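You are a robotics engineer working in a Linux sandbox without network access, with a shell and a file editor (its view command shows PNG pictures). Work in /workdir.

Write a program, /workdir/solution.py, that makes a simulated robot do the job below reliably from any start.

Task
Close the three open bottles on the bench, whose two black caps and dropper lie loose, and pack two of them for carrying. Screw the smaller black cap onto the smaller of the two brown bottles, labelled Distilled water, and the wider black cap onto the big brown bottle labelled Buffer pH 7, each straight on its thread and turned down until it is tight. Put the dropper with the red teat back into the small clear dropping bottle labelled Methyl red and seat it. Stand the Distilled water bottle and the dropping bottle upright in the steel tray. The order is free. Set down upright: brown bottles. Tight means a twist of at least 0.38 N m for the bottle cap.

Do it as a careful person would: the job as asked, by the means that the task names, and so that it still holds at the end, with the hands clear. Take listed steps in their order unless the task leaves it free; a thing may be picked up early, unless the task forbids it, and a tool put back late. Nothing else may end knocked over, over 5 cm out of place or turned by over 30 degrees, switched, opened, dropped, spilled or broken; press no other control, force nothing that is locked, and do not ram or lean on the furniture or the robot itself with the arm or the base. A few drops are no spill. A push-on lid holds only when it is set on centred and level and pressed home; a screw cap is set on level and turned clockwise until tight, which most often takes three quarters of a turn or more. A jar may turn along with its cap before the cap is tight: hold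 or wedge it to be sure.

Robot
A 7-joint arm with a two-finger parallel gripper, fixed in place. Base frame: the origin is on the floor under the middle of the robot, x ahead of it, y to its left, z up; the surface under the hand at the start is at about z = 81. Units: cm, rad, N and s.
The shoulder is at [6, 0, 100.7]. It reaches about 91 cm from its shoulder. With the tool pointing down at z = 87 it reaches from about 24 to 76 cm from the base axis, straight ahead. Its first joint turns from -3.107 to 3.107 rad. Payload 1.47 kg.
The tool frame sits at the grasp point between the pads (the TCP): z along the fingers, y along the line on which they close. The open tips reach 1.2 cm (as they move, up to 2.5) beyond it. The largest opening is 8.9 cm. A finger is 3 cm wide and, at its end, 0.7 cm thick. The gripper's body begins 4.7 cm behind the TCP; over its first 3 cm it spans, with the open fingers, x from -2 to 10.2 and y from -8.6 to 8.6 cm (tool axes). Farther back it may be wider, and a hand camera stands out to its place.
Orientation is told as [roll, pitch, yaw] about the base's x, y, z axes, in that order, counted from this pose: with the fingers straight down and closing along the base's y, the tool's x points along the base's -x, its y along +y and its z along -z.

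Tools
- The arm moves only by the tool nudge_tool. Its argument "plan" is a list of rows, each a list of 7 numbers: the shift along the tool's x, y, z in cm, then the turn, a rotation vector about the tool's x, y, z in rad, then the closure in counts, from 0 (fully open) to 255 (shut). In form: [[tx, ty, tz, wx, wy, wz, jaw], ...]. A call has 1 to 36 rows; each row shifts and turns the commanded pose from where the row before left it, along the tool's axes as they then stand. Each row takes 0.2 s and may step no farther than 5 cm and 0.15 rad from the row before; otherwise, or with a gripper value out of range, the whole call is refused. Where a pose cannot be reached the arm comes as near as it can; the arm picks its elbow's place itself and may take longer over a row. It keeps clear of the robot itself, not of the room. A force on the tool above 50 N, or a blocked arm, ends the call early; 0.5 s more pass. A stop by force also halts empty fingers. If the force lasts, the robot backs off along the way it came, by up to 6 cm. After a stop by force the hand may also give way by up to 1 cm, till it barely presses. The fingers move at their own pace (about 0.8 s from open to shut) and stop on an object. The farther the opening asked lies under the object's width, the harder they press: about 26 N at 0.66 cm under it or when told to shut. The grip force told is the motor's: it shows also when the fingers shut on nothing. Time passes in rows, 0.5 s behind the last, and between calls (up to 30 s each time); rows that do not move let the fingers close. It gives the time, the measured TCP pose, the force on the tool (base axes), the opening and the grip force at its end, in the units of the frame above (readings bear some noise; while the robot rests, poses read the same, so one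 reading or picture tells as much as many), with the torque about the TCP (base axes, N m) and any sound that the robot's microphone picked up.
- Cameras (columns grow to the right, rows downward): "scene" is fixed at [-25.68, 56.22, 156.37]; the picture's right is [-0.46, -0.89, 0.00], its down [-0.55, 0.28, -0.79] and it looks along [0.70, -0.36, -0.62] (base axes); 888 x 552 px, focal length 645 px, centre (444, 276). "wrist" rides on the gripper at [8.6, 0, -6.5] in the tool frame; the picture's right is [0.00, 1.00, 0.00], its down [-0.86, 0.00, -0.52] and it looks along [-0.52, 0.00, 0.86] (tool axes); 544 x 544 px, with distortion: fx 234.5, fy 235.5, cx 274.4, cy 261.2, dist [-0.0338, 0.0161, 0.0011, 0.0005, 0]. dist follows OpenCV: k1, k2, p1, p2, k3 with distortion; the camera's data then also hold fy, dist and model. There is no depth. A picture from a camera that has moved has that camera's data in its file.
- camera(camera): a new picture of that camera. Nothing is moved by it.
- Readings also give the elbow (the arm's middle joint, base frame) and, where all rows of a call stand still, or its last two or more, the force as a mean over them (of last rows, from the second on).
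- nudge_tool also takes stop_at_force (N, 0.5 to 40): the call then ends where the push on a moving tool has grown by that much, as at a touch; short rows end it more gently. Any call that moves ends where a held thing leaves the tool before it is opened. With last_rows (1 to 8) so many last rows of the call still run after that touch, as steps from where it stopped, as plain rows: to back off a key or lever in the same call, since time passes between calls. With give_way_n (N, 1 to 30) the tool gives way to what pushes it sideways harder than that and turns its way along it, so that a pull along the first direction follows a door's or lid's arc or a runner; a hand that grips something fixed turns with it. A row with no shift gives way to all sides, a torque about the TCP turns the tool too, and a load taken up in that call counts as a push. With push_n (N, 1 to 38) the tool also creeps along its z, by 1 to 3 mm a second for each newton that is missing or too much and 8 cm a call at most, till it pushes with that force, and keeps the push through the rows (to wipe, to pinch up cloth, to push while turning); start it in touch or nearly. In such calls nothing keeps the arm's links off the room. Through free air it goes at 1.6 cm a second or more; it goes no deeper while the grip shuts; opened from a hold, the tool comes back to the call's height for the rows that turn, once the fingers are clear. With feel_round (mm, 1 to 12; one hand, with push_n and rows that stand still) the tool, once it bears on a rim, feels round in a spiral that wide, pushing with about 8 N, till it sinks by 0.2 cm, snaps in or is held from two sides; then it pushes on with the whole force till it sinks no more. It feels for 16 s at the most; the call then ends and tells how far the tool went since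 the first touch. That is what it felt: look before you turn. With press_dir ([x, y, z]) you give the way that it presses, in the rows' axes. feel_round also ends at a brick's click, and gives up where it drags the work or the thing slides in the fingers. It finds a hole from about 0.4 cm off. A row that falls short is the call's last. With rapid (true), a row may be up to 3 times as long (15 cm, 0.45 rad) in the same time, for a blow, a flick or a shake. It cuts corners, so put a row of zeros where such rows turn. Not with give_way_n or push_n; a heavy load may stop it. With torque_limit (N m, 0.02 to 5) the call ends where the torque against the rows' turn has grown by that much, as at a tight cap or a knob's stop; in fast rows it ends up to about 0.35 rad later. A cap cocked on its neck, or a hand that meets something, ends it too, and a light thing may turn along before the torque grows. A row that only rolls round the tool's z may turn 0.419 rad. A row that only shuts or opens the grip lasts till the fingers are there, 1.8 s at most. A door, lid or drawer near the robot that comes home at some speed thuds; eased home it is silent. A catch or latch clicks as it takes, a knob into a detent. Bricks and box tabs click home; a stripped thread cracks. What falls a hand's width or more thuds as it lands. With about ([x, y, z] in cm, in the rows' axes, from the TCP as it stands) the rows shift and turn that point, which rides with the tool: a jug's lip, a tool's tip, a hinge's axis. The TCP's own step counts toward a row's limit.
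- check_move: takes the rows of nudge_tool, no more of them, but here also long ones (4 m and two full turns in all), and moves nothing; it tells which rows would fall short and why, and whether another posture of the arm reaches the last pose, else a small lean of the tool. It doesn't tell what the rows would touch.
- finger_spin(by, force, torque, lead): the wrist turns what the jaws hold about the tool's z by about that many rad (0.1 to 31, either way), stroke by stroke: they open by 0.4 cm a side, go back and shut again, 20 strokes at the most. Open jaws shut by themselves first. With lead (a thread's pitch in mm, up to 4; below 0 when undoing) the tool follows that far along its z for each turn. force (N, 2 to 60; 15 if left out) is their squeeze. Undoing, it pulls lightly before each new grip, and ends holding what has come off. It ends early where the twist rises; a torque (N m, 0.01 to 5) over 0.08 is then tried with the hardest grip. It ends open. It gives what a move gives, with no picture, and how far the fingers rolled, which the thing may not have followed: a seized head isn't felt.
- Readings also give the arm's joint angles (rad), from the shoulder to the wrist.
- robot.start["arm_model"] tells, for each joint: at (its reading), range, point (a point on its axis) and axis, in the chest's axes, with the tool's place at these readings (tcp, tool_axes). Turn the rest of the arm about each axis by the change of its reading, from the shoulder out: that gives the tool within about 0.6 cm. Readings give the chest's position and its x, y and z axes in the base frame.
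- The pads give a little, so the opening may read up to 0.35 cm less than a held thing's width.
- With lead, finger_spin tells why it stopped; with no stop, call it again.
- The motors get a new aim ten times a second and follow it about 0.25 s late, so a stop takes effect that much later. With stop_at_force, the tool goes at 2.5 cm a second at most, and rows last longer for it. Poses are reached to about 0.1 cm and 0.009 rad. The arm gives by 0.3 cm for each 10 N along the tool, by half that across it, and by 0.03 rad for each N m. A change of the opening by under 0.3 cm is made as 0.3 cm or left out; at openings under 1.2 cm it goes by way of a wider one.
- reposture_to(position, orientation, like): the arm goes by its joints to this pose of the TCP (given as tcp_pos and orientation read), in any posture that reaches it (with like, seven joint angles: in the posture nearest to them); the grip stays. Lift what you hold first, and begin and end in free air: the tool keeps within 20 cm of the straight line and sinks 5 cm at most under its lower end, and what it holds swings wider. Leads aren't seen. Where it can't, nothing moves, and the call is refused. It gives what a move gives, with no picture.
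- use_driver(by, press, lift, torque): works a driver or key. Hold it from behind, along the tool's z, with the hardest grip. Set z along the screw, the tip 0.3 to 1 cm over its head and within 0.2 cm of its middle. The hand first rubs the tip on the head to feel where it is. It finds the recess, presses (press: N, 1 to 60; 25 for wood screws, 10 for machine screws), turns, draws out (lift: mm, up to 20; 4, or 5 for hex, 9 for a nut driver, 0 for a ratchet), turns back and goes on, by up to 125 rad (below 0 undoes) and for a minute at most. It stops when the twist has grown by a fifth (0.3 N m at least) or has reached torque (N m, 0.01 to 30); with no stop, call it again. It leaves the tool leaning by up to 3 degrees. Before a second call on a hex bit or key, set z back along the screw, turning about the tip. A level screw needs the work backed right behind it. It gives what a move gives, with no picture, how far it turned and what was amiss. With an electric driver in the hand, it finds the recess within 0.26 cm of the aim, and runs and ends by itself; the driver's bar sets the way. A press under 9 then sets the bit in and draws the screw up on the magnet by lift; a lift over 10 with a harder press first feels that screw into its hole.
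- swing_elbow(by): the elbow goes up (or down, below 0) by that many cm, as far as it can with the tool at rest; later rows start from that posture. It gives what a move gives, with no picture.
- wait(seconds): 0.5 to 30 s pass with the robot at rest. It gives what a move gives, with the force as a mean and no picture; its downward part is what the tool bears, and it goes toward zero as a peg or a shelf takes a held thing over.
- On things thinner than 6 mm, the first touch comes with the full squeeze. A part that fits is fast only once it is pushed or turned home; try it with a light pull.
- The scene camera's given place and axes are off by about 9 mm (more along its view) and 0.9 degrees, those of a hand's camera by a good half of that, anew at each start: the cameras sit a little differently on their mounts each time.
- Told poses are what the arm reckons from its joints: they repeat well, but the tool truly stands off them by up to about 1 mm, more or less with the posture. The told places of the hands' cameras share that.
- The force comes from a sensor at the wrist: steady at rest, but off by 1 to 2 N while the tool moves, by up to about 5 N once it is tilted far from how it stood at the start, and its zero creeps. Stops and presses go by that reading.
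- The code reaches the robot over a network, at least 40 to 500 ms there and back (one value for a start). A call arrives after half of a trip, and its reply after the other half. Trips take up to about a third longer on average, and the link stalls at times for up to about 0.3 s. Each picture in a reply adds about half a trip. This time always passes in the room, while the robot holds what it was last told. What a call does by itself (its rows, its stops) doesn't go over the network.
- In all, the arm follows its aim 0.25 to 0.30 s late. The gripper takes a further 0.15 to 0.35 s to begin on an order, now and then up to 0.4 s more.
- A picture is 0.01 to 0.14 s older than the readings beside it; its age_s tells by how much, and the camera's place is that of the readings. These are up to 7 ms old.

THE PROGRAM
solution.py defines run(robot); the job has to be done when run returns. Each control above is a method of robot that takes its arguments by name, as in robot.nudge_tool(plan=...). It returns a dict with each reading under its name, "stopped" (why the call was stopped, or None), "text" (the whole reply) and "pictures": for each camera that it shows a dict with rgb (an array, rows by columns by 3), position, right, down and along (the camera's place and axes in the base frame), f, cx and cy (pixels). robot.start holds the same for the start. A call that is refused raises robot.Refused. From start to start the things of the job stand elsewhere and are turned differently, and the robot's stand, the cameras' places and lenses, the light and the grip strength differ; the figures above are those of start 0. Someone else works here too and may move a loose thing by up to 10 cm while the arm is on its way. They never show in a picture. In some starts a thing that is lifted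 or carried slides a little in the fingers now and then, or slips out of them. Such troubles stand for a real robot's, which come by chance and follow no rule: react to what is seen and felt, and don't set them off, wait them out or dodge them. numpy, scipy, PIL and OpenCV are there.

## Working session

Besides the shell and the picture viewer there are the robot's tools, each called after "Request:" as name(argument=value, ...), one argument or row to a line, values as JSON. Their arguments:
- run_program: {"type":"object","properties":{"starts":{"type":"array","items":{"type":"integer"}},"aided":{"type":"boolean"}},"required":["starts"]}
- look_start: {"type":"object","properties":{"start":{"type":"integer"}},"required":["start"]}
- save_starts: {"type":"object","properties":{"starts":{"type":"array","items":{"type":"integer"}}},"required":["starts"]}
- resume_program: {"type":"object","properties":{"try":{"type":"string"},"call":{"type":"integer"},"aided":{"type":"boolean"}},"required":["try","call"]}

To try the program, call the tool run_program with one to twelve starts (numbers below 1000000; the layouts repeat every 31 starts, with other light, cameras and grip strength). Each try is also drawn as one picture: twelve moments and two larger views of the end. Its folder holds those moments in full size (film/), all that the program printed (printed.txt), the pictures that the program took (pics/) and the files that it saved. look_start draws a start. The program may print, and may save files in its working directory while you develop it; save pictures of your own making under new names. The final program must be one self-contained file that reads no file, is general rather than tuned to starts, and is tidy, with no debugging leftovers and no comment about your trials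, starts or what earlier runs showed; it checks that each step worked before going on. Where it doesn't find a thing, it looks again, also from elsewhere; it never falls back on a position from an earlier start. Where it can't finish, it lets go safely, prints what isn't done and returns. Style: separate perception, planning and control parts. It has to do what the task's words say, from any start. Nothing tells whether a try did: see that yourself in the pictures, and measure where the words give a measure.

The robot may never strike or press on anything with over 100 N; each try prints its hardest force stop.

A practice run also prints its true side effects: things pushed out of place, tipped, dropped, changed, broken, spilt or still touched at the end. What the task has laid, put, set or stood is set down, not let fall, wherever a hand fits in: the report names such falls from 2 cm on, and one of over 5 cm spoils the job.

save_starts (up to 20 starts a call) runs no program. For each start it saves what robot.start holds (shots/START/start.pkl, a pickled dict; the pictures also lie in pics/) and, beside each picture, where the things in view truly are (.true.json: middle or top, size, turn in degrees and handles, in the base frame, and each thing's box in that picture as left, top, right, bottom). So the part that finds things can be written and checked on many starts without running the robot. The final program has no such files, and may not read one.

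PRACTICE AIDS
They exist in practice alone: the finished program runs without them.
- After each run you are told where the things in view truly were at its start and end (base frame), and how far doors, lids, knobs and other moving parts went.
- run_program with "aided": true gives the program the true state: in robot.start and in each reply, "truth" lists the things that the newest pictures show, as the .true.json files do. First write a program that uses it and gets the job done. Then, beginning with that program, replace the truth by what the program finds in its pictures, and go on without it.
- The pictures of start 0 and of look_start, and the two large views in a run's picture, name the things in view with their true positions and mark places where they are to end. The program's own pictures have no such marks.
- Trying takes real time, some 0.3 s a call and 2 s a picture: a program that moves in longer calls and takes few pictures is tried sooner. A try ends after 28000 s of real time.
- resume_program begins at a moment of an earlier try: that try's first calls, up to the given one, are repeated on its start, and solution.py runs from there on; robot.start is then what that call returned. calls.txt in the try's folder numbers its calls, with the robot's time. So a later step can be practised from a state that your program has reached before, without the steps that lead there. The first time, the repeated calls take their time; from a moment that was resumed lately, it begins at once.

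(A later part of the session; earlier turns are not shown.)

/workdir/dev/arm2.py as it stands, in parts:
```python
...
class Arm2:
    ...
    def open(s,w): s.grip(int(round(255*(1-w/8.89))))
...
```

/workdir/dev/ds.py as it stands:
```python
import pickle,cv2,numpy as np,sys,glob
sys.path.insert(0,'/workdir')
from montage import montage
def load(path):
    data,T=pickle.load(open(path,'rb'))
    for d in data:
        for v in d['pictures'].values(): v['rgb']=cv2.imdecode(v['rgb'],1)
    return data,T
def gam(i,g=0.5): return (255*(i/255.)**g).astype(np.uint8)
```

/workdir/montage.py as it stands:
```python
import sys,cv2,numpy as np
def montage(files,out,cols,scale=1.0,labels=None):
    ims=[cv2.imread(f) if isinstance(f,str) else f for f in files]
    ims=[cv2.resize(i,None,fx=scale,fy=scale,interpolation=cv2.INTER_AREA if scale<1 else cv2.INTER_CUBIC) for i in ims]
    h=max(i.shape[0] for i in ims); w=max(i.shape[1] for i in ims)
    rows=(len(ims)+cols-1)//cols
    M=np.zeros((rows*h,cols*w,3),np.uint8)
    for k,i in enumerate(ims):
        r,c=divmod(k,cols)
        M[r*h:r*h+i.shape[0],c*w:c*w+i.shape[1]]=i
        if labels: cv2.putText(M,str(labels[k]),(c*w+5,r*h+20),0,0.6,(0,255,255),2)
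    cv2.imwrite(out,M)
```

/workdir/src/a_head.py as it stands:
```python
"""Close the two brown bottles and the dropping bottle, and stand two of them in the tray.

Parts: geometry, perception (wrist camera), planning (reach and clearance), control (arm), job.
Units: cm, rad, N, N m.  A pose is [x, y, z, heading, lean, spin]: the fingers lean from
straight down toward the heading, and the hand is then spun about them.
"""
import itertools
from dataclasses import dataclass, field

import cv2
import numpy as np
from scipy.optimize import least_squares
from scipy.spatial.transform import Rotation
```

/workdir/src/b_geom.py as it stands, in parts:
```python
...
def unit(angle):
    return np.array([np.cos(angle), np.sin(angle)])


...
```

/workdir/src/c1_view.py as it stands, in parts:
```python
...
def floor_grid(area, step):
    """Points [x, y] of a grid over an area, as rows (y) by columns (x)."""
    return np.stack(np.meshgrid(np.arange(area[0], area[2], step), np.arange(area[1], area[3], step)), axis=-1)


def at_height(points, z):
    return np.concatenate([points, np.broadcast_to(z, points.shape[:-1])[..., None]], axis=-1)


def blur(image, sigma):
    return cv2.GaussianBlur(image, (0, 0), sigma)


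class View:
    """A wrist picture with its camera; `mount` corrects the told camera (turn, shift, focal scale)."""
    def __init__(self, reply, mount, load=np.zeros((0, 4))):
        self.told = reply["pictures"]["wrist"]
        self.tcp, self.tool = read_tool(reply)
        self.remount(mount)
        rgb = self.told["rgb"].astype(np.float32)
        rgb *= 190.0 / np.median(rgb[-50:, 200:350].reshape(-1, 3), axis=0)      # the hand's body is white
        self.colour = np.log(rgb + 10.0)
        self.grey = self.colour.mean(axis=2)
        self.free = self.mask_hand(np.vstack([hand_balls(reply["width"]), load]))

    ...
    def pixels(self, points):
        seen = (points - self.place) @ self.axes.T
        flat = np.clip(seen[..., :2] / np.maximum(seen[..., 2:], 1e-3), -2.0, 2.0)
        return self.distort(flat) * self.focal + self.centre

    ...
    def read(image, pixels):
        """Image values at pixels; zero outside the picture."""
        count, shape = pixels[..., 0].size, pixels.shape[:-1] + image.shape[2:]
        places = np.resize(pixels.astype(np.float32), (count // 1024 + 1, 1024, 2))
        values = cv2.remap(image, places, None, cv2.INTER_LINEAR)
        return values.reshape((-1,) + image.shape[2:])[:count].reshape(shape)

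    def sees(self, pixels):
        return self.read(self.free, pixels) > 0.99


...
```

View /workdir/view/a.png

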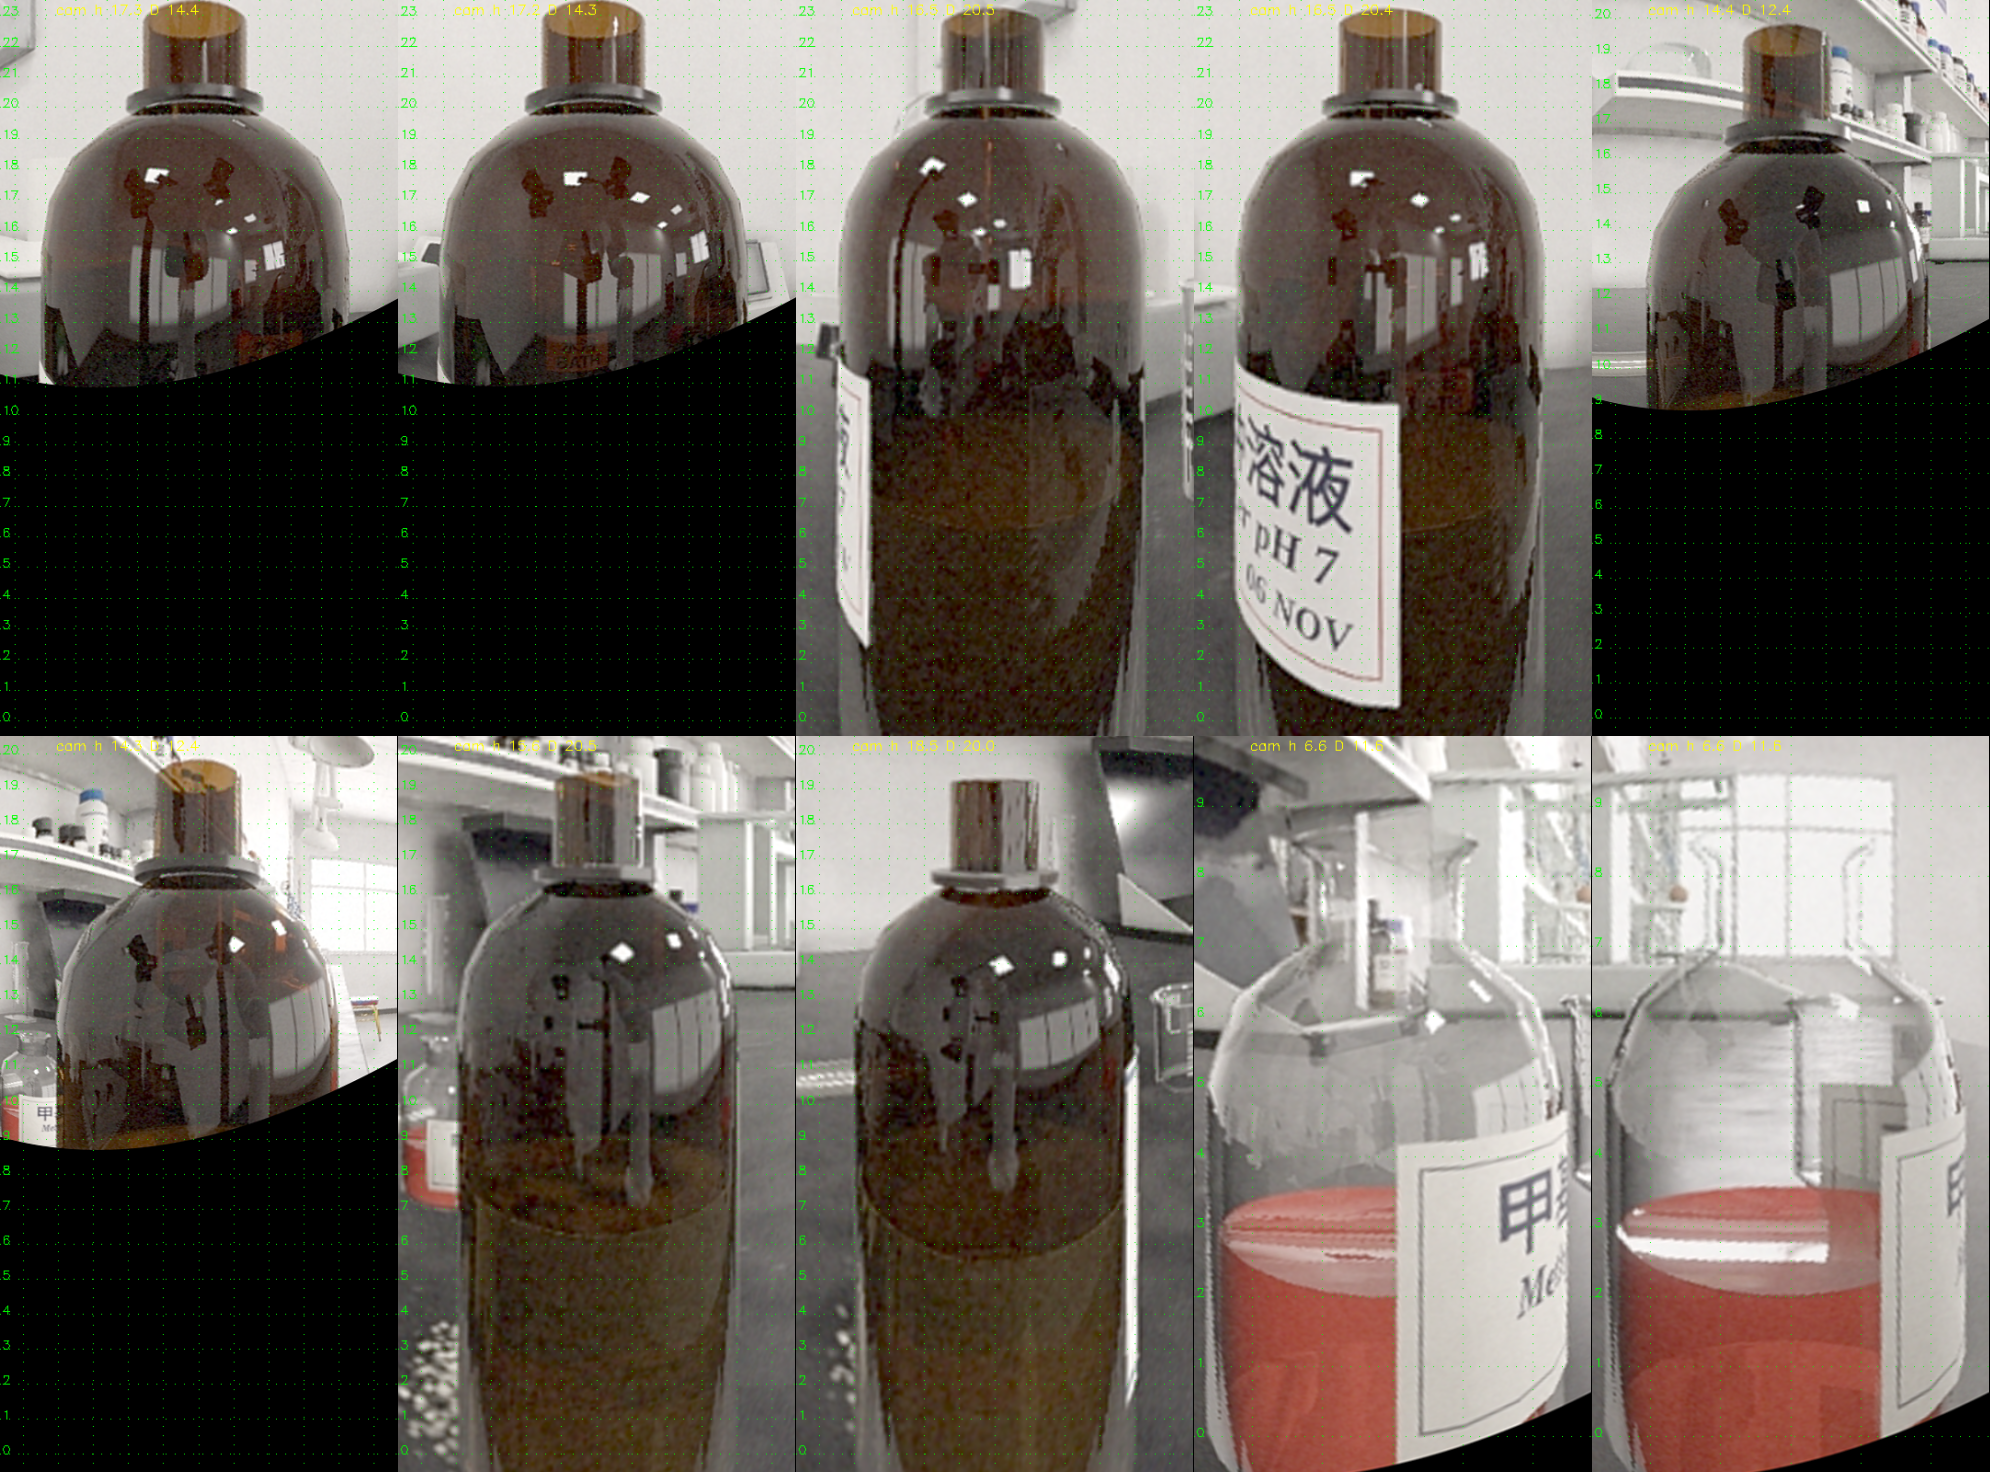

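```bash
cd /workdir && cat > dev/t_side2.py <<'EOF'
exec(open('dev/ds.py').read())
exec(''.join(open('src/'+f).read() for f in('a_head.py','b_geom.py','c1_view.py')))
np.set_printoptions(precision=2,suppress=True,linewidth=170)
f='runs/021_start10/data.pkl'; data,T=load(f); m,b=pickle.load(open('dev/cal.pkl','rb'))[f]
for k,zs in ((7,np.arange(13,22.6,.5)),(9,np.arange(13,22.6,.5)),(12,np.arange(11,19.1,.5)),(11,np.arange(11,19.1,.5))):
    d=data[k]; v=View(d,m); c=T[d['tag']]['c']; e=c[:2]-v.place[:2]; D=np.linalg.norm(e); e/=D; n=np.array([e[1],-e[0]])
    a,z=np.meshgrid(np.arange(-5.6,5.6,.02),zs); s=a/D
    P=np.dstack([c[0]+n[0]*a*np.sqrt(1-s*s)-e[0]*a*s,c[1]+n[1]*a*np.sqrt(1-s*s)-e[1]*a*s,81+z])
    g=np.exp(v.read(v.grey,v.pixels(P))); dark=g<125
    print(d['tag'],' '.join('%.1f:%.2f/%.2f'%(zz,a[0][r].min(),a[0][r].max()) for zz,r in zip(zs,dark) if r.any()))
EOF
python dev/t_side2.py
```

```text
buffer 13.0:-5.12/5.58 13.5:-5.12/4.66 14.0:-5.06/4.66 14.5:-5.02/4.60 15.0:-4.94/4.56 15.5:-4.74/4.50 16.0:-4.64/4.42 16.5:-4.56/4.34 17.0:-4.44/4.18 17.5:-4.20/3.92 18.0:-3.90/3.58 18.5:-3.54/3.20 19.0:-2.92/2.48 19.5:-2.28/1.60 20.0:-2.26/1.56 20.5:-2.02/1.72 21.0:-1.64/1.34 21.5:-1.64/1.36 22.0:-1.66/1.36 22.5:-1.62/1.34
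buffer 13.0:-5.04/5.46 13.5:-4.96/4.84 14.0:-4.94/4.78 14.5:-4.94/4.78 15.0:-4.92/4.78 15.5:-4.88/4.72 16.0:-4.80/4.64 16.5:-4.70/4.56 17.0:-4.58/4.44 17.5:-4.30/4.16 18.0:-4.00/3.84 18.5:-3.64/3.44 19.0:-3.00/2.78 19.5:-2.28/2.00 20.0:-2.22/2.06 20.5:-1.72/1.58 21.0:-1.70/1.54 21.5:-1.70/1.54 22.0:-1.74/1.54 22.5:-1.70/1.56
water 11.0:-4.72/5.58 11.5:-5.60/3.94 12.0:-5.60/3.94 12.5:-5.60/3.78 13.0:-4.92/3.20 13.5:-4.98/3.36 14.0:-4.96/3.26 14.5:-4.90/3.00 15.0:-5.06/2.84 15.5:-5.16/2.22 16.0:-5.14/1.60 16.5:-4.48/1.68 17.0:-3.44/0.86 17.5:-4.02/1.02 18.0:-4.76/1.04 18.5:-1.30/1.02 19.0:-1.26/1.04
water 11.0:-5.60/5.58 11.5:-4.14/5.58 12.0:-4.12/5.58 12.5:-3.94/5.58 13.0:-3.86/5.58 13.5:-3.78/3.92 14.0:-3.62/3.36 14.5:-3.48/3.98 15.0:-3.14/3.18 15.5:-2.52/3.20 16.0:-1.92/4.70 16.5:-1.88/5.16 17.0:-1.48/3.68 17.5:-1.32/2.38 18.0:-3.98/5.26 18.5:-1.32/4.00 19.0:-1.30/1.56
```

```bash
cd /workdir/src && cat > c2_find.py <<'EOF'

@dataclass(frozen=True)
class Shape:
    """A round, upright thing: convex parts, each a list of rings (radius, height over its foot)."""
    parts: tuple
    posts: tuple                # (radius, top) cylinders that hold it, for clearance

    @property
    def height(self):
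        return max(top for _, top in self.posts)


def drum(r, low, high):
    return (r, low), (r, high)


BUFFER = Shape(((*drum(4.95, 1.0, 15.0), (4.83, 16.3), (4.5, 17.4), (3.85, 18.4), (2.9, 19.2), (1.9, 19.8)),
                drum(2.2, 20.05, 20.35), drum(1.67, 20.35, 22.7)), ((5.0, 17.5), (4.3, 19.2), (2.9, 20.0), (2.2, 22.7)))
WATER = Shape(((*drum(3.92, 1.0, 12.3), (3.8, 13.3), (3.45, 14.4), (2.75, 15.3), (1.55, 16.15)),
               drum(1.75, 16.45, 16.8), drum(1.22, 16.8, 19.2)), ((4.0, 14.4), (3.4, 15.5), (2.5, 16.3), (1.8, 19.2)))
VIAL = Shape(((*drum(2.5, 0.3, 4.9), (2.3, 5.7), (1.8, 6.35), (1.1, 7.0)), drum(1.33, 8.25, 8.4),
              drum(2.3, 0.4, 3.1)), ((2.55, 5.7), (2.1, 6.4), (1.35, 8.4)))
SMALL_CAP = Shape((drum(1.7, 0.0, 2.7), drum(1.7, 2.69, 2.7)), ((1.75, 2.7),))
WIDE_CAP = Shape((drum(2.13, 0.0, 2.7), drum(2.13, 2.69, 2.7)), ((2.2, 2.7),))


def outline(view, rings, foot, spacing):
    """Points on the outline of a convex part as the view sees it, with their pixels and outward normals."""
    around = unit(np.linspace(0, 2 * np.pi, 72, endpoint=False)).T
    points = np.concatenate([at_height(r * around, z) for r, z in rings]) + foot
    seen = (points - view.place) @ view.axes.T
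    if seen[:, 2].min() < 2.0:
        return np.zeros((0, 3)), np.zeros((0, 2)), np.zeros((0, 2))
    flat = seen[:, :2] / seen[:, 2:]
    hull = cv2.convexHull(flat.astype(np.float32), clockwise=False, returnPoints=False).ravel()
    hull = np.r_[hull, hull[0]]
    along = np.r_[0, np.cumsum(np.linalg.norm(np.diff(flat[hull], axis=0), axis=1))] * view.focal[0]
    marks = np.linspace(0, along[-1], int(np.clip(along[-1] / spacing, 12, 200)), endpoint=False)
    weighted = np.c_[points[hull], np.ones(len(hull))] / seen[hull, 2:]
    spread = np.stack([np.interp(marks, along, column) for column in weighted.T], axis=1)
    points = spread[:, :3] / spread[:, 3:]
    pixels = view.pixels(points)
    tangents = np.roll(pixels, -1, axis=0) - np.roll(pixels, 1, axis=0)
    normals = tangents[:, ::-1] * [1, -1] / (np.linalg.norm(tangents, axis=1, keepdims=True) + 1e-9)
    return points, pixels, normals


def edge_profiles(view, pixels, normals, offsets):
    """Strength (0 to 1) of edges that run along an outline, at offsets (px) across it."""
    places = pixels[:, None] + normals[:, None] * offsets[:, None]
    slope = view.read(view.slope, places)
    across = np.linalg.norm(slope[..., :3] * normals[:, None, :1] + slope[..., 3:] * normals[:, None, 1:], axis=2)
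    return across ** 2 / (np.sum(slope ** 2, axis=2) + 0.06 ** 2) * np.sqrt(across / (across + 0.25))


def fit_round(views, shape, foot, reach, step):
    """Slide a shape over a level square round `foot`; gives the best foot and how well its outlines stand out."""
    shifts = floor_grid((-reach, -reach, reach + step / 2, reach + step / 2), step).reshape(-1, 2)
    total, count = np.zeros(len(shifts)), 0
    for view, rings in itertools.product(views, shape.parts):
        points, pixels, normals = outline(view, rings, foot, 3.0)
        seen = view.sees(pixels)
        if seen.sum() < 6:
            continue
        points, pixels, normals = points[seen], pixels[seen], normals[seen]
        gain = np.stack([np.sum((view.pixels(points + 0.1 * e) - pixels) * normals, axis=1) / 0.1
                         for e in np.eye(3)[:2]], axis=1)
        span = max(8.0, np.ceil(np.abs(gain).sum(axis=1).max() * (reach + step)))
        profiles = edge_profiles(view, pixels, normals, np.arange(-span, span + 0.25, 0.5))
        profiles -= cv2.blur(profiles, (25, 1))
        columns = (2 * (gain @ shifts.T + span)).astype(np.float32)
        rows = np.broadcast_to(np.arange(len(pixels), dtype=np.float32)[:, None], columns.shape)
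        total += cv2.remap(profiles, columns, np.ascontiguousarray(rows), cv2.INTER_LINEAR).sum(axis=0)
        count += len(pixels)
    best = int(np.argmax(total))
    return foot + np.r_[shifts[best], 0.0], float(total[best] / (count + 30))

EOF
python - <<'EOF'
s=open('/workdir/src/c1_view.py').read()
s=s.replace('''        self.free = self''','''        smooth = blur(self.colour, 0.8)
        self.slope = np.dstack([cv2.Sobel(smooth, -1, dx, 1 - dx, scale=0.125) for dx in (1, 0)])
        self.free = self''')
open('/workdir/src/c1_view.py','w').write(s)
EOF
cd /workdir && cat > dev/t_fit.py <<'EOF'
exec(open('dev/ds.py').read())
exec(''.join(open('src/'+f).read() for f in('a_head.py','b_geom.py','c1_view.py','c2_find.py')))
import time
np.set_printoptions(precision=2,suppress=True,linewidth=170)
cal=pickle.load(open('dev/cal.pkl','rb')); SH={'buffer':BUFFER,'water':WATER,'vial':VIAL,'cap_s':SMALL_CAP,'cap_b':WIDE_CAP}
E={}; prof={}
for f,(m,b) in cal.items():
    if '021' in f: continue
    data,T=load(f); V=[(d['tag'],View(d,m)) for d in data]; out=f[5:16]
    for k,sh in SH.items():
        c=np.r_[T[k]['c'][:2],b+(0.35 if 'cap' in k else 0)]
        sv=[v for t,v in V if t=='survey']; cv=[v for t,v in V if t==k]
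        p,s=fit_round(sv,sh,c+[.7,-.5,0],1.5,.15); p,s=fit_round(sv,sh,p,.3,.03); e1=p-c
        E.setdefault((k,'survey'),[]).append([*e1[:2],s])
        if cv:
            p2,s2=fit_round(cv,sh,p,.6,.03); E.setdefault((k,'close'),[]).append([*(p2-c)[:2],s2])
            for v in cv:
                p3,s3=fit_round([v],sh,p,.6,.03); E.setdefault((k,'single'),[]).append([*(p3-c)[:2],s3])
                for i,rings in enumerate(sh.parts):
                    P,px,n=outline(v,rings,p3,2.0); ok=v.sees(px); scale=np.linalg.norm(P-v.place,axis=1)/235
                    pr=edge_profiles(v,px,n,np.arange(-5,5.1,.5))
                    for z,row in zip(P[ok,2]-c[2],pr[ok]): prof.setdefault((k,i,int(z/ (2 if k in('buffer','water') else 1.5))),[]).append(row)
        p,s=fit_round(sv,sh,c+[7,-5,0],1.5,.15); E.setdefault((k,'false'),[]).append([0,0,s])
for k,e in E.items():
    e=np.array(e); r=np.hypot(e[:,0],e[:,1]); print(k,len(e),'mean',e[:,:2].mean(0),'rms %.3f max %.2f'%(np.sqrt((r**2).mean()),r.max()),'score',e[:,2].min().round(3),e[:,2].mean().round(3),e[:,2].max().round(3))
for k in sorted(prof):
    if len(prof[k])>60: print(k,len(prof[k]),(np.mean(prof[k],0)*100).astype(int))
EOF
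time python dev/t_fit.py
```

```text
('buffer', 'survey') 14 mean [ 0.04 -0.09] rms 0.176 max 0.41 score 0.171 0.203 0.241
('buffer', 'close') 14 mean [ 0.04 -0.04] rms 0.117 max 0.24 score 0.128 0.187 0.245
('buffer', 'single') 42 mean [ 0.03 -0.04] rms 0.136 max 0.27 score 0.117 0.191 0.262
('buffer', 'false') 14 mean [0. 0.] rms 0.000 max 0.00 score 0.013 0.022 0.047
('water', 'survey') 14 mean [ 0.02 -0.03] rms 0.124 max 0.30 score 0.145 0.185 0.209
('water', 'close') 14 mean [ 0.02 -0.06] rms 0.107 max 0.21 score 0.145 0.183 0.223
('water', 'single') 42 mean [ 0.02 -0.04] rms 0.126 max 0.24 score 0.134 0.177 0.229
('water', 'false') 14 mean [0. 0.] rms 0.000 max 0.00 score 0.011 0.02 0.027
('vial', 'survey') 14 mean [0.02 0.01] rms 0.252 max 0.44 score 0.122 0.178 0.224
('vial', 'close') 14 mean [0.08 0.06] rms 0.206 max 0.29 score 0.091 0.11 0.134
('vial', 'single') 42 mean [0.07 0.05] rms 0.233 max 0.42 score 0.093 0.125 0.179
('vial', 'false') 14 mean [0. 0.] rms 0.000 max 0.00 score 0.006 0.019 0.042
('cap_s', 'survey') 14 mean [-0.01 -0.04] rms 0.116 max 0.23 score 0.322 0.392 0.422
('cap_s', 'close') 11 mean [-0.01 -0.03] rms 0.083 max 0.16 score 0.222 0.292 0.342
('cap_s', 'single') 19 mean [-0.01 -0.02] rms 0.098 max 0.20 score 0.186 0.268 0.342
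('cap_s', 'false') 14 mean [0. 0.] rms 0.000 max 0.00 score 0.017 0.028 0.037
('cap_b', 'survey') 14 mean [ 0.03 -0.04] rms 0.130 max 0.22 score 0.326 0.383 0.415
('cap_b', 'close') 11 mean [0.03 0.  ] rms 0.110 max 0.16 score 0.25 0.315 0.363
('cap_b', 'single') 20 mean [0.03 0.  ] rms 0.121 max 0.21 score 0.222 0.291 0.363
('cap_b', 'false') 14 mean [0. 0.] rms 0.000 max 0.00 score 0.055 0.072 0.094
('buffer', 0, 0) 943 [40 36 32 29 27 30 38 50 61 69 72 70 65 53 37 22 14 14 14 13 12]
('buffer', 0, 1) 76 [59 66 69 69 66 60 54 48 45 49 59 64 60 53 42 31 23 14 11  9  8]
('buffer', 0, 2) 85 [47 58 66 70 72 72 67 57 49 45 51 58 58 51 43 33 24 16 12 10  9]
('buffer', 0, 3) 97 [33 41 54 67 73 76 76 72 60 45 39 48 52 50 43 32 20 14 10  7  7]
('buffer', 0, 4) 107 [29 31 38 49 62 70 74 74 70 60 50 39 42 42 37 29 21 14 10  8  7]
('buffer', 0, 5) 127 [29 31 36 42 49 60 67 70 71 68 60 49 38 34 28 20 14 10  9  8  8]
('buffer', 0, 6) 141 [27 32 35 40 48 56 63 67 70 70 65 57 45 34 23 15 10  8  6  7  7]
('buffer', 0, 7) 702 [33 35 38 40 43 52 63 70 74 76 74 68 57 42 26 13  8  7  7  7  7]
('buffer', 0, 8) 4831 [44 46 46 45 46 47 51 56 61 65 65 61 51 38 28 20 15 12 10  9  8]
('buffer', 0, 9) 72 [13 14 16 17 17 19 21 21 18 21 25 31 33 30 27 22 20 22 26 30 34]
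('buffer', 1, 10) 3649 [26 22 19 18 18 19 21 24 27 30 33 32 29 25 21 18 15 14 14 15 16]
('buffer', 2, 10) 1152 [30 26 23 21 24 34 48 61 70 74 74 70 62 47 30 15  7  5  6  8 12]
('buffer', 2, 11) 2226 [34 34 39 48 54 57 57 54 51 49 46 41 34 27 21 17 17 17 17 17 17]
('cap_b', 0, 0) 481 [25 26 27 28 29 31 34 39 45 49 51 49 42 33 29 34 41 44 46 46 45]
('cap_b', 0, 1) 1397 [ 3  3  5  8 16 35 54 67 74 77 77 75 70 61 48 35 25 21 21 21 21]
('cap_b', 1, 1) 1774 [ 4  5  7 10 18 33 50 60 66 70 71 69 64 55 44 33 26 23 22 22 22]
('cap_s', 0, 0) 416 [19 20 21 23 25 30 36 41 45 48 49 46 42 35 31 32 36 38 39 39 38]
('cap_s', 0, 1) 1048 [ 2  3  5  8 16 34 54 66 73 75 75 72 67 58 46 34 26 24 24 24 23]
('cap_s', 1, 1) 1367 [ 3  5  6 10 17 31 48 59 65 69 69 67 61 52 42 32 25 23 23 23 23]
('vial', 0, 0) 1078 [34 33 34 41 50 59 65 70 74 75 74 69 55 38 26 19 15 13 11 10  8]
('vial', 0, 1) 148 [49 50 51 52 54 53 51 49 51 56 58 60 58 53 44 33 21 15 11  9  7]
('vial', 0, 2) 176 [52 53 54 55 57 58 57 54 48 48 54 52 47 41 31 21 13 10  8  7  6]
('vial', 0, 3) 2692 [47 48 46 45 44 43 44 46 47 49 50 47 42 38 34 31 29 26 23 20 17]
('vial', 1, 5) 2336 [43 45 47 47 44 43 43 45 46 47 49 48 46 43 40 36 32 28 25 22 20]
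('vial', 2, 0) 1028 [45 45 43 41 37 34 33 36 44 53 61 67 72 75 75 72 63 48 32 23 17]
('vial', 2, 1) 143 [40 43 46 47 48 49 50 52 54 55 54 52 48 52 56 58 58 54 47 35 23]
('vial', 2, 2) 2204 [26 27 28 29 30 31 33 37 41 46 50 52 52 50 47 44 42 41 41 41 41]
('water', 0, 0) 966 [24 22 20 17 16 18 25 34 45 54 60 62 61 57 49 38 26 16 11 10  9]
('water', 0, 1) 90 [58 62 66 68 68 65 58 49 41 41 49 56 57 55 50 44 39 31 21 15 10]
('water', 0, 2) 110 [48 55 62 66 69 70 67 63 55 45 41 46 53 54 51 45 39 32 23 16 13]
('water', 0, 3) 128 [37 45 54 60 65 69 71 71 68 63 54 41 41 46 47 43 38 31 23 17 13]
('water', 0, 4) 145 [30 36 44 51 58 64 69 70 72 72 69 59 48 44 43 41 35 28 23 18 16]
('water', 0, 5) 160 [33 34 34 38 48 59 67 71 74 76 74 70 60 48 41 32 27 24 22 19 15]
('water', 0, 6) 2916 [46 43 41 41 42 45 52 62 69 75 77 75 69 59 46 33 22 14 10  9  8]
('water', 0, 7) 1351 [34 35 35 34 32 29 33 38 45 52 57 58 57 53 45 36 28 24 21 20 20]
('water', 1, 8) 2905 [27 22 18 15 15 16 19 22 26 29 31 30 27 28 26 23 21 19 18 19 20]
('water', 2, 8) 922 [41 42 42 41 38 37 40 46 55 63 66 66 62 54 43 29 16  9  6  6 10]
('water', 2, 9) 1651 [37 37 39 44 48 50 51 51 50 48 45 40 34 29 25 21 18 16 16 16 16]
real	0m13.441s
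user	0m12.797s
sys	0m1.029s
```

```bash
cd /workdir && cat > dev/t_ov.py <<'EOF'
exec(open('dev/ds.py').read())
exec(''.join(open('src/'+f).read() for f in('a_head.py','b_geom.py','c1_view.py','c2_find.py')))
cal=pickle.load(open('dev/cal.pkl','rb')); SH={'buffer':BUFFER,'water':WATER,'vial':VIAL,'cap_s':SMALL_CAP,'cap_b':WIDE_CAP}
k=sys.argv[1]; half=int(sys.argv[2]); Z=380/(2*half); out=[]
for f in ['runs/022_start%s/data.pkl'%s for s in sys.argv[3:]]:
    m,b=cal[f]; data,T=load(f); sh=SH[k]
    for d in data:
        if d['tag']!=k: continue
        v=View(d,m); c=np.r_[T[k]['c'][:2],b]; o=v.pixels(c+[0,0,sh.height*.6]).astype(int)-half
        im=cv2.resize(gam(v.told['rgb'],.55)[o[1]:o[1]+2*half,o[0]:o[0]+2*half,::-1],None,fx=Z,fy=Z,interpolation=cv2.INTER_CUBIC)
        for rings,col in zip(sh.parts,((0,255,0),(255,255,0),(0,255,255))):
            for p in outline(v,rings,c,4.)[1]: cv2.circle(im,tuple(((p-o+.5)*Z).astype(int)),1,col,-1)
        out.append(im)
montage(out,'view/a.png',3 if len(out)<=9 else 4,1.0)
EOF
python dev/t_ov.py vial 42 31 36 44
```

```text
(no output)
```

View /workdir/view/a.png

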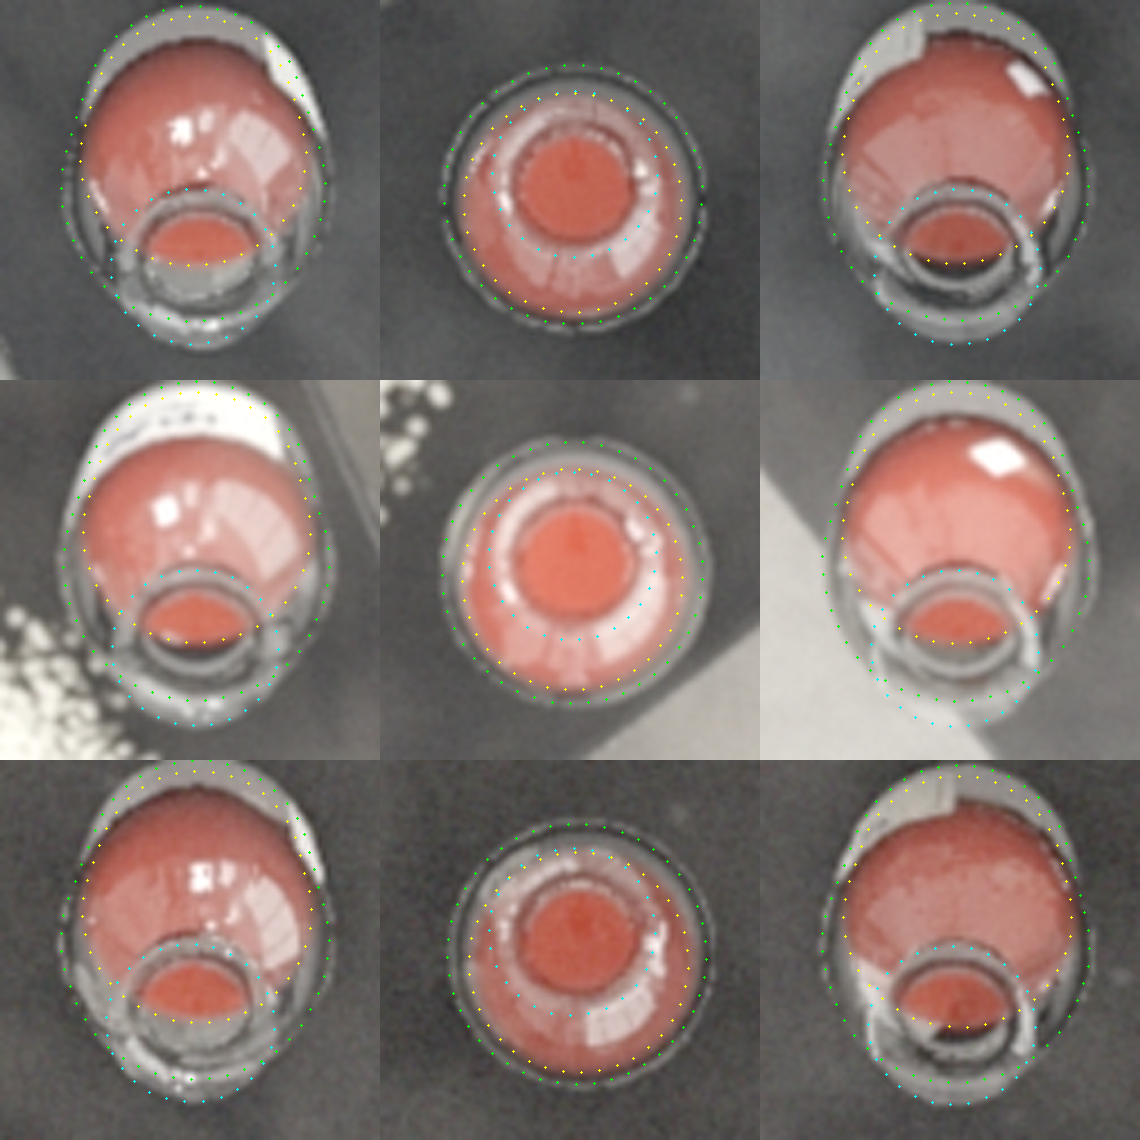

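```bash
cd /workdir && cat > dev/t_fit2.py <<'EOF'
exec(open('dev/ds.py').read())
exec(''.join(open('src/'+f).read() for f in('a_head.py','b_geom.py','c1_view.py','c2_find.py')))
np.set_printoptions(precision=2,suppress=True,linewidth=170)
cal=pickle.load(open('dev/cal.pkl','rb')); D=[]
for f,(m,b) in cal.items():
    if '021' in f: continue
    data,T=load(f); D.append((T,b,{k:[View(d,m) for d in data if d['tag']==k] for k in('vial','water','buffer')}))
def test(k,parts,name):
    sh=Shape(parts,()); e=[];e1=[]
    for T,b,V in D:
        c=np.r_[T[k]['c'][:2],b]; p,s=fit_round(V[k],sh,c+[.2,-.1,0],.8,.03); e.append([*(p-c)[:2],s])
        for v in V[k]:
            p1,s=fit_round([v],sh,c+[.2,-.1,0],.8,.03); e1.append([*(p1-c)[:2],s,*(p1-p)[:2]])
    e=np.array(e); e1=np.array(e1); r=np.hypot(e[:,0],e[:,1]); r1=np.hypot(e1[:,0],e1[:,1]); r2=np.hypot(e1[:,3],e1[:,4])
    print(k,name,'all rms %.3f max %.2f score %.3f | single rms %.3f max %.2f, scatter %.3f max %.2f min score %.3f'%(np.sqrt((r**2).mean()),r.max(),e[:,2].mean(),np.sqrt((r1**2).mean()),r1.max(),np.sqrt((r2**2).mean()),r2.max(),e1[:,2].min()))
ring=lambda r,z:((r,z),)
body=VIAL.parts[0]
test('vial',(body,),'body')
for r in (2.5,2.56,2.62): test('vial',((*drum(r,0.3,4.9),(r-.18,5.7),(1.85,6.35)),),'body %.2f'%r)
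for r in (1.25,1.33,1.4): test('vial',(ring(r,8.35),),'lip %.2f'%r)
for r,z in ((.85,7.2),(.85,8),(.92,7.5),(.92,8),(1,7.5)): test('vial',(ring(r,z),),'mouth %.2f %.1f'%(r,z))
for r,z in ((2.3,3.1),(2.4,3.1),(2.3,2.8),(2.3,3.4)): test('vial',(ring(r,z),),'liq %.2f %.1f'%(r,z))
for k,S in(('water',WATER),('buffer',BUFFER)):
    for i in range(3): test(k,(S.parts[i],),'part%d'%i)
    test(k,S.parts,'all'); test(k,S.parts[::2],'0,2')
EOF
time python dev/t_fit2.py
```

```text
vial body all rms 0.248 max 0.39 score 0.155 | single rms 0.233 max 0.47, scatter 0.187 max 0.53 min score 0.099
vial body 2.50 all rms 0.245 max 0.39 score 0.154 | single rms 0.236 max 0.47, scatter 0.194 max 0.53 min score 0.099
vial body 2.56 all rms 0.148 max 0.26 score 0.162 | single rms 0.163 max 0.33, scatter 0.143 max 0.36 min score 0.071
vial body 2.62 all rms 0.096 max 0.17 score 0.194 | single rms 0.131 max 0.42, scatter 0.091 max 0.40 min score 0.095
vial lip 1.25 all rms 0.155 max 0.25 score 0.113 | single rms 0.231 max 0.43, scatter 0.234 max 0.56 min score 0.063
vial lip 1.33 all rms 0.182 max 0.34 score 0.106 | single rms 0.239 max 0.66, scatter 0.244 max 0.60 min score 0.065
vial lip 1.40 all rms 0.185 max 0.32 score 0.092 | single rms 0.268 max 0.73, scatter 0.288 max 0.67 min score 0.062
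vial mouth 0.85 7.2 all rms 0.245 max 0.41 score 0.081 | single rms 0.332 max 1.04, scatter 0.377 max 1.39 min score 0.054
vial mouth 0.85 8.0 all rms 0.263 max 0.46 score 0.077 | single rms 0.454 max 1.04, scatter 0.459 max 1.04 min score 0.054
vial mouth 0.92 7.5 all rms 0.309 max 0.45 score 0.086 | single rms 0.323 max 0.62, scatter 0.375 max 0.76 min score 0.059
vial mouth 0.92 8.0 all rms 0.210 max 0.30 score 0.092 | single rms 0.365 max 0.85, scatter 0.355 max 0.79 min score 0.047
vial mouth 1.00 7.5 all rms 0.129 max 0.32 score 0.085 | single rms 0.293 max 1.11, scatter 0.320 max 1.02 min score 0.052
vial liq 2.30 3.1 all rms 0.154 max 0.22 score 0.105 | single rms 0.400 max 0.91, scatter 0.405 max 1.04 min score 0.070
vial liq 2.40 3.1 all rms 0.247 max 0.55 score 0.104 | single rms 0.349 max 0.77, scatter 0.369 max 0.91 min score 0.071
vial liq 2.30 2.8 all rms 0.199 max 0.50 score 0.099 | single rms 0.512 max 1.01, scatter 0.500 max 1.04 min score 0.066
vial liq 2.30 3.4 all rms 0.157 max 0.25 score 0.102 | single rms 0.330 max 0.68, scatter 0.348 max 0.74 min score 0.070
water part0 all rms 0.092 max 0.18 score 0.261 | single rms 0.113 max 0.27, scatter 0.069 max 0.25 min score 0.174
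water part1 all rms 0.723 max 0.96 score 0.073 | single rms 0.678 max 1.04, scatter 0.902 max 1.62 min score 0.071
water part2 all rms 0.134 max 0.25 score 0.129 | single rms 0.250 max 0.75, scatter 0.258 max 1.00 min score 0.060
water all all rms 0.100 max 0.19 score 0.184 | single rms 0.133 max 0.31, scatter 0.092 max 0.27 min score 0.137
water 0,2 all rms 0.090 max 0.16 score 0.225 | single rms 0.129 max 0.27, scatter 0.089 max 0.28 min score 0.173
buffer part0 all rms 0.105 max 0.20 score 0.256 | single rms 0.123 max 0.24, scatter 0.079 max 0.24 min score 0.169
buffer part1 all rms 0.612 max 0.87 score 0.073 | single rms 0.592 max 0.92, scatter 0.846 max 1.44 min score 0.063
buffer part2 all rms 0.132 max 0.23 score 0.155 | single rms 0.384 max 0.91, scatter 0.352 max 0.76 min score 0.067
buffer all all rms 0.124 max 0.25 score 0.187 | single rms 0.137 max 0.28, scatter 0.089 max 0.24 min score 0.114
buffer 0,2 all rms 0.112 max 0.19 score 0.229 | single rms 0.133 max 0.28, scatter 0.086 max 0.21 min score 0.143
real	0m16.032s
user	0m17.798s
sys	0m2.944s
```

```bash
cd /workdir && python - <<'EOF'
s=open('src/c2_find.py').read()
s=s.replace("profiles -= cv2.blur(profiles, (25, 1))","profiles -= cv2.blur(profiles, (KW, 1), anchor=(KA, 0))").replace("span = max(8.0, np.ceil(np.abs(gain).sum(axis=1).max() * (reach + step)))","span = 6.0 + np.ceil(np.abs(gain).sum(axis=1).max() * (reach + step))")
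open('src/c2_find.py','w').write(s)
s=open('dev/t_fit2.py').read()
s=s[:s.index("body=VIAL.parts[0]")]+'''
grow=lambda p,d:tuple((r+d,z) for r,z in p)
for KW,KA in((25,12),(13,1),(9,0)):
  print(KW,KA)
  for d in (.1,.15,.2,.25): test('vial',(grow(VIAL.parts[0],d)+((1.3+d/2,8.35),),),'hull %.2f'%d)
  for d in (.1,.15,.2): test('vial',(grow(VIAL.parts[0],d),),'body %.2f'%d)
  for k,S in(('water',WATER),('buffer',BUFFER)):
    for d in (0,.05,.1): test(k,(grow(S.parts[0],d),),'body %.2f'%d)
'''
open('dev/t_fit2.py','w').write(s)
EOF
python dev/t_fit2.py
```

```text
25 12
vial hull 0.10 all rms 0.101 max 0.19 score 0.214 | single rms 0.125 max 0.34, scatter 0.084 max 0.32 min score 0.103
vial hull 0.15 all rms 0.095 max 0.19 score 0.216 | single rms 0.133 max 0.48, scatter 0.093 max 0.45 min score 0.087
vial hull 0.20 all rms 0.105 max 0.21 score 0.161 | single rms 0.117 max 0.22, scatter 0.065 max 0.13 min score 0.079
vial hull 0.25 all rms 0.147 max 0.23 score 0.084 | single rms 0.276 max 0.73, scatter 0.255 max 0.76 min score 0.048
vial body 0.10 all rms 0.098 max 0.18 score 0.183 | single rms 0.137 max 0.34, scatter 0.090 max 0.32 min score 0.103
vial body 0.15 all rms 0.089 max 0.16 score 0.193 | single rms 0.134 max 0.48, scatter 0.097 max 0.45 min score 0.087
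vial body 0.20 all rms 0.100 max 0.19 score 0.144 | single rms 0.134 max 0.26, scatter 0.097 max 0.19 min score 0.079
water body 0.00 all rms 0.092 max 0.18 score 0.261 | single rms 0.113 max 0.27, scatter 0.069 max 0.25 min score 0.174
water body 0.05 all rms 0.107 max 0.22 score 0.268 | single rms 0.124 max 0.24, scatter 0.074 max 0.22 min score 0.174
water body 0.10 all rms 0.125 max 0.21 score 0.249 | single rms 0.131 max 0.25, scatter 0.076 max 0.19 min score 0.153
buffer body 0.00 all rms 0.105 max 0.20 score 0.256 | single rms 0.123 max 0.24, scatter 0.079 max 0.24 min score 0.169
buffer body 0.05 all rms 0.095 max 0.16 score 0.233 | single rms 0.106 max 0.22, scatter 0.065 max 0.13 min score 0.129
buffer body 0.10 all rms 0.126 max 0.19 score 0.179 | single rms 0.148 max 0.30, scatter 0.123 max 0.34 min score 0.095
13 1
vial hull 0.10 all rms 0.103 max 0.19 score 0.292 | single rms 0.127 max 0.34, scatter 0.082 max 0.32 min score 0.166
vial hull 0.15 all rms 0.099 max 0.19 score 0.314 | single rms 0.117 max 0.24, scatter 0.063 max 0.17 min score 0.160
vial hull 0.20 all rms 0.104 max 0.21 score 0.280 | single rms 0.116 max 0.24, scatter 0.062 max 0.13 min score 0.169
vial hull 0.25 all rms 0.139 max 0.22 score 0.211 | single rms 0.145 max 0.25, scatter 0.116 max 0.28 min score 0.122
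vial body 0.10 all rms 0.107 max 0.20 score 0.254 | single rms 0.140 max 0.34, scatter 0.090 max 0.32 min score 0.166
vial body 0.15 all rms 0.096 max 0.16 score 0.281 | single rms 0.116 max 0.24, scatter 0.061 max 0.13 min score 0.160
vial body 0.20 all rms 0.100 max 0.19 score 0.253 | single rms 0.120 max 0.26, scatter 0.072 max 0.16 min score 0.167
water body 0.00 all rms 0.086 max 0.15 score 0.268 | single rms 0.101 max 0.27, scatter 0.073 max 0.22 min score 0.166
water body 0.05 all rms 0.108 max 0.21 score 0.302 | single rms 0.121 max 0.25, scatter 0.086 max 0.22 min score 0.196
water body 0.10 all rms 0.125 max 0.21 score 0.311 | single rms 0.136 max 0.30, scatter 0.089 max 0.21 min score 0.204
buffer body 0.00 all rms 0.109 max 0.20 score 0.308 | single rms 0.131 max 0.31, scatter 0.094 max 0.27 min score 0.210
buffer body 0.05 all rms 0.095 max 0.16 score 0.313 | single rms 0.121 max 0.24, scatter 0.078 max 0.20 min score 0.209
buffer body 0.10 all rms 0.107 max 0.19 score 0.283 | single rms 0.140 max 0.28, scatter 0.098 max 0.24 min score 0.182
9 0
vial hull 0.10 all rms 0.105 max 0.19 score 0.264 | single rms 0.135 max 0.34, scatter 0.090 max 0.31 min score 0.144
vial hull 0.15 all rms 0.099 max 0.19 score 0.303 | single rms 0.116 max 0.24, scatter 0.063 max 0.17 min score 0.150
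vial hull 0.20 all rms 0.105 max 0.21 score 0.282 | single rms 0.114 max 0.21, scatter 0.061 max 0.13 min score 0.163
vial hull 0.25 all rms 0.128 max 0.21 score 0.216 | single rms 0.135 max 0.24, scatter 0.101 max 0.27 min score 0.128
vial body 0.10 all rms 0.118 max 0.23 score 0.226 | single rms 0.157 max 0.34, scatter 0.111 max 0.31 min score 0.144
vial body 0.15 all rms 0.100 max 0.19 score 0.266 | single rms 0.115 max 0.24, scatter 0.061 max 0.13 min score 0.150
vial body 0.20 all rms 0.100 max 0.19 score 0.251 | single rms 0.114 max 0.23, scatter 0.064 max 0.13 min score 0.163
water body 0.00 all rms 0.082 max 0.15 score 0.217 | single rms 0.132 max 0.43, scatter 0.105 max 0.34 min score 0.128
water body 0.05 all rms 0.102 max 0.22 score 0.267 | single rms 0.131 max 0.30, scatter 0.103 max 0.28 min score 0.177
water body 0.10 all rms 0.114 max 0.19 score 0.292 | single rms 0.140 max 0.30, scatter 0.093 max 0.22 min score 0.195
buffer body 0.00 all rms 0.110 max 0.20 score 0.275 | single rms 0.144 max 0.31, scatter 0.108 max 0.28 min score 0.195
buffer body 0.05 all rms 0.094 max 0.16 score 0.294 | single rms 0.129 max 0.28, scatter 0.086 max 0.21 min score 0.201
buffer body 0.10 all rms 0.106 max 0.20 score 0.277 | single rms 0.132 max 0.28, scatter 0.092 max 0.23 min score 0.176
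```

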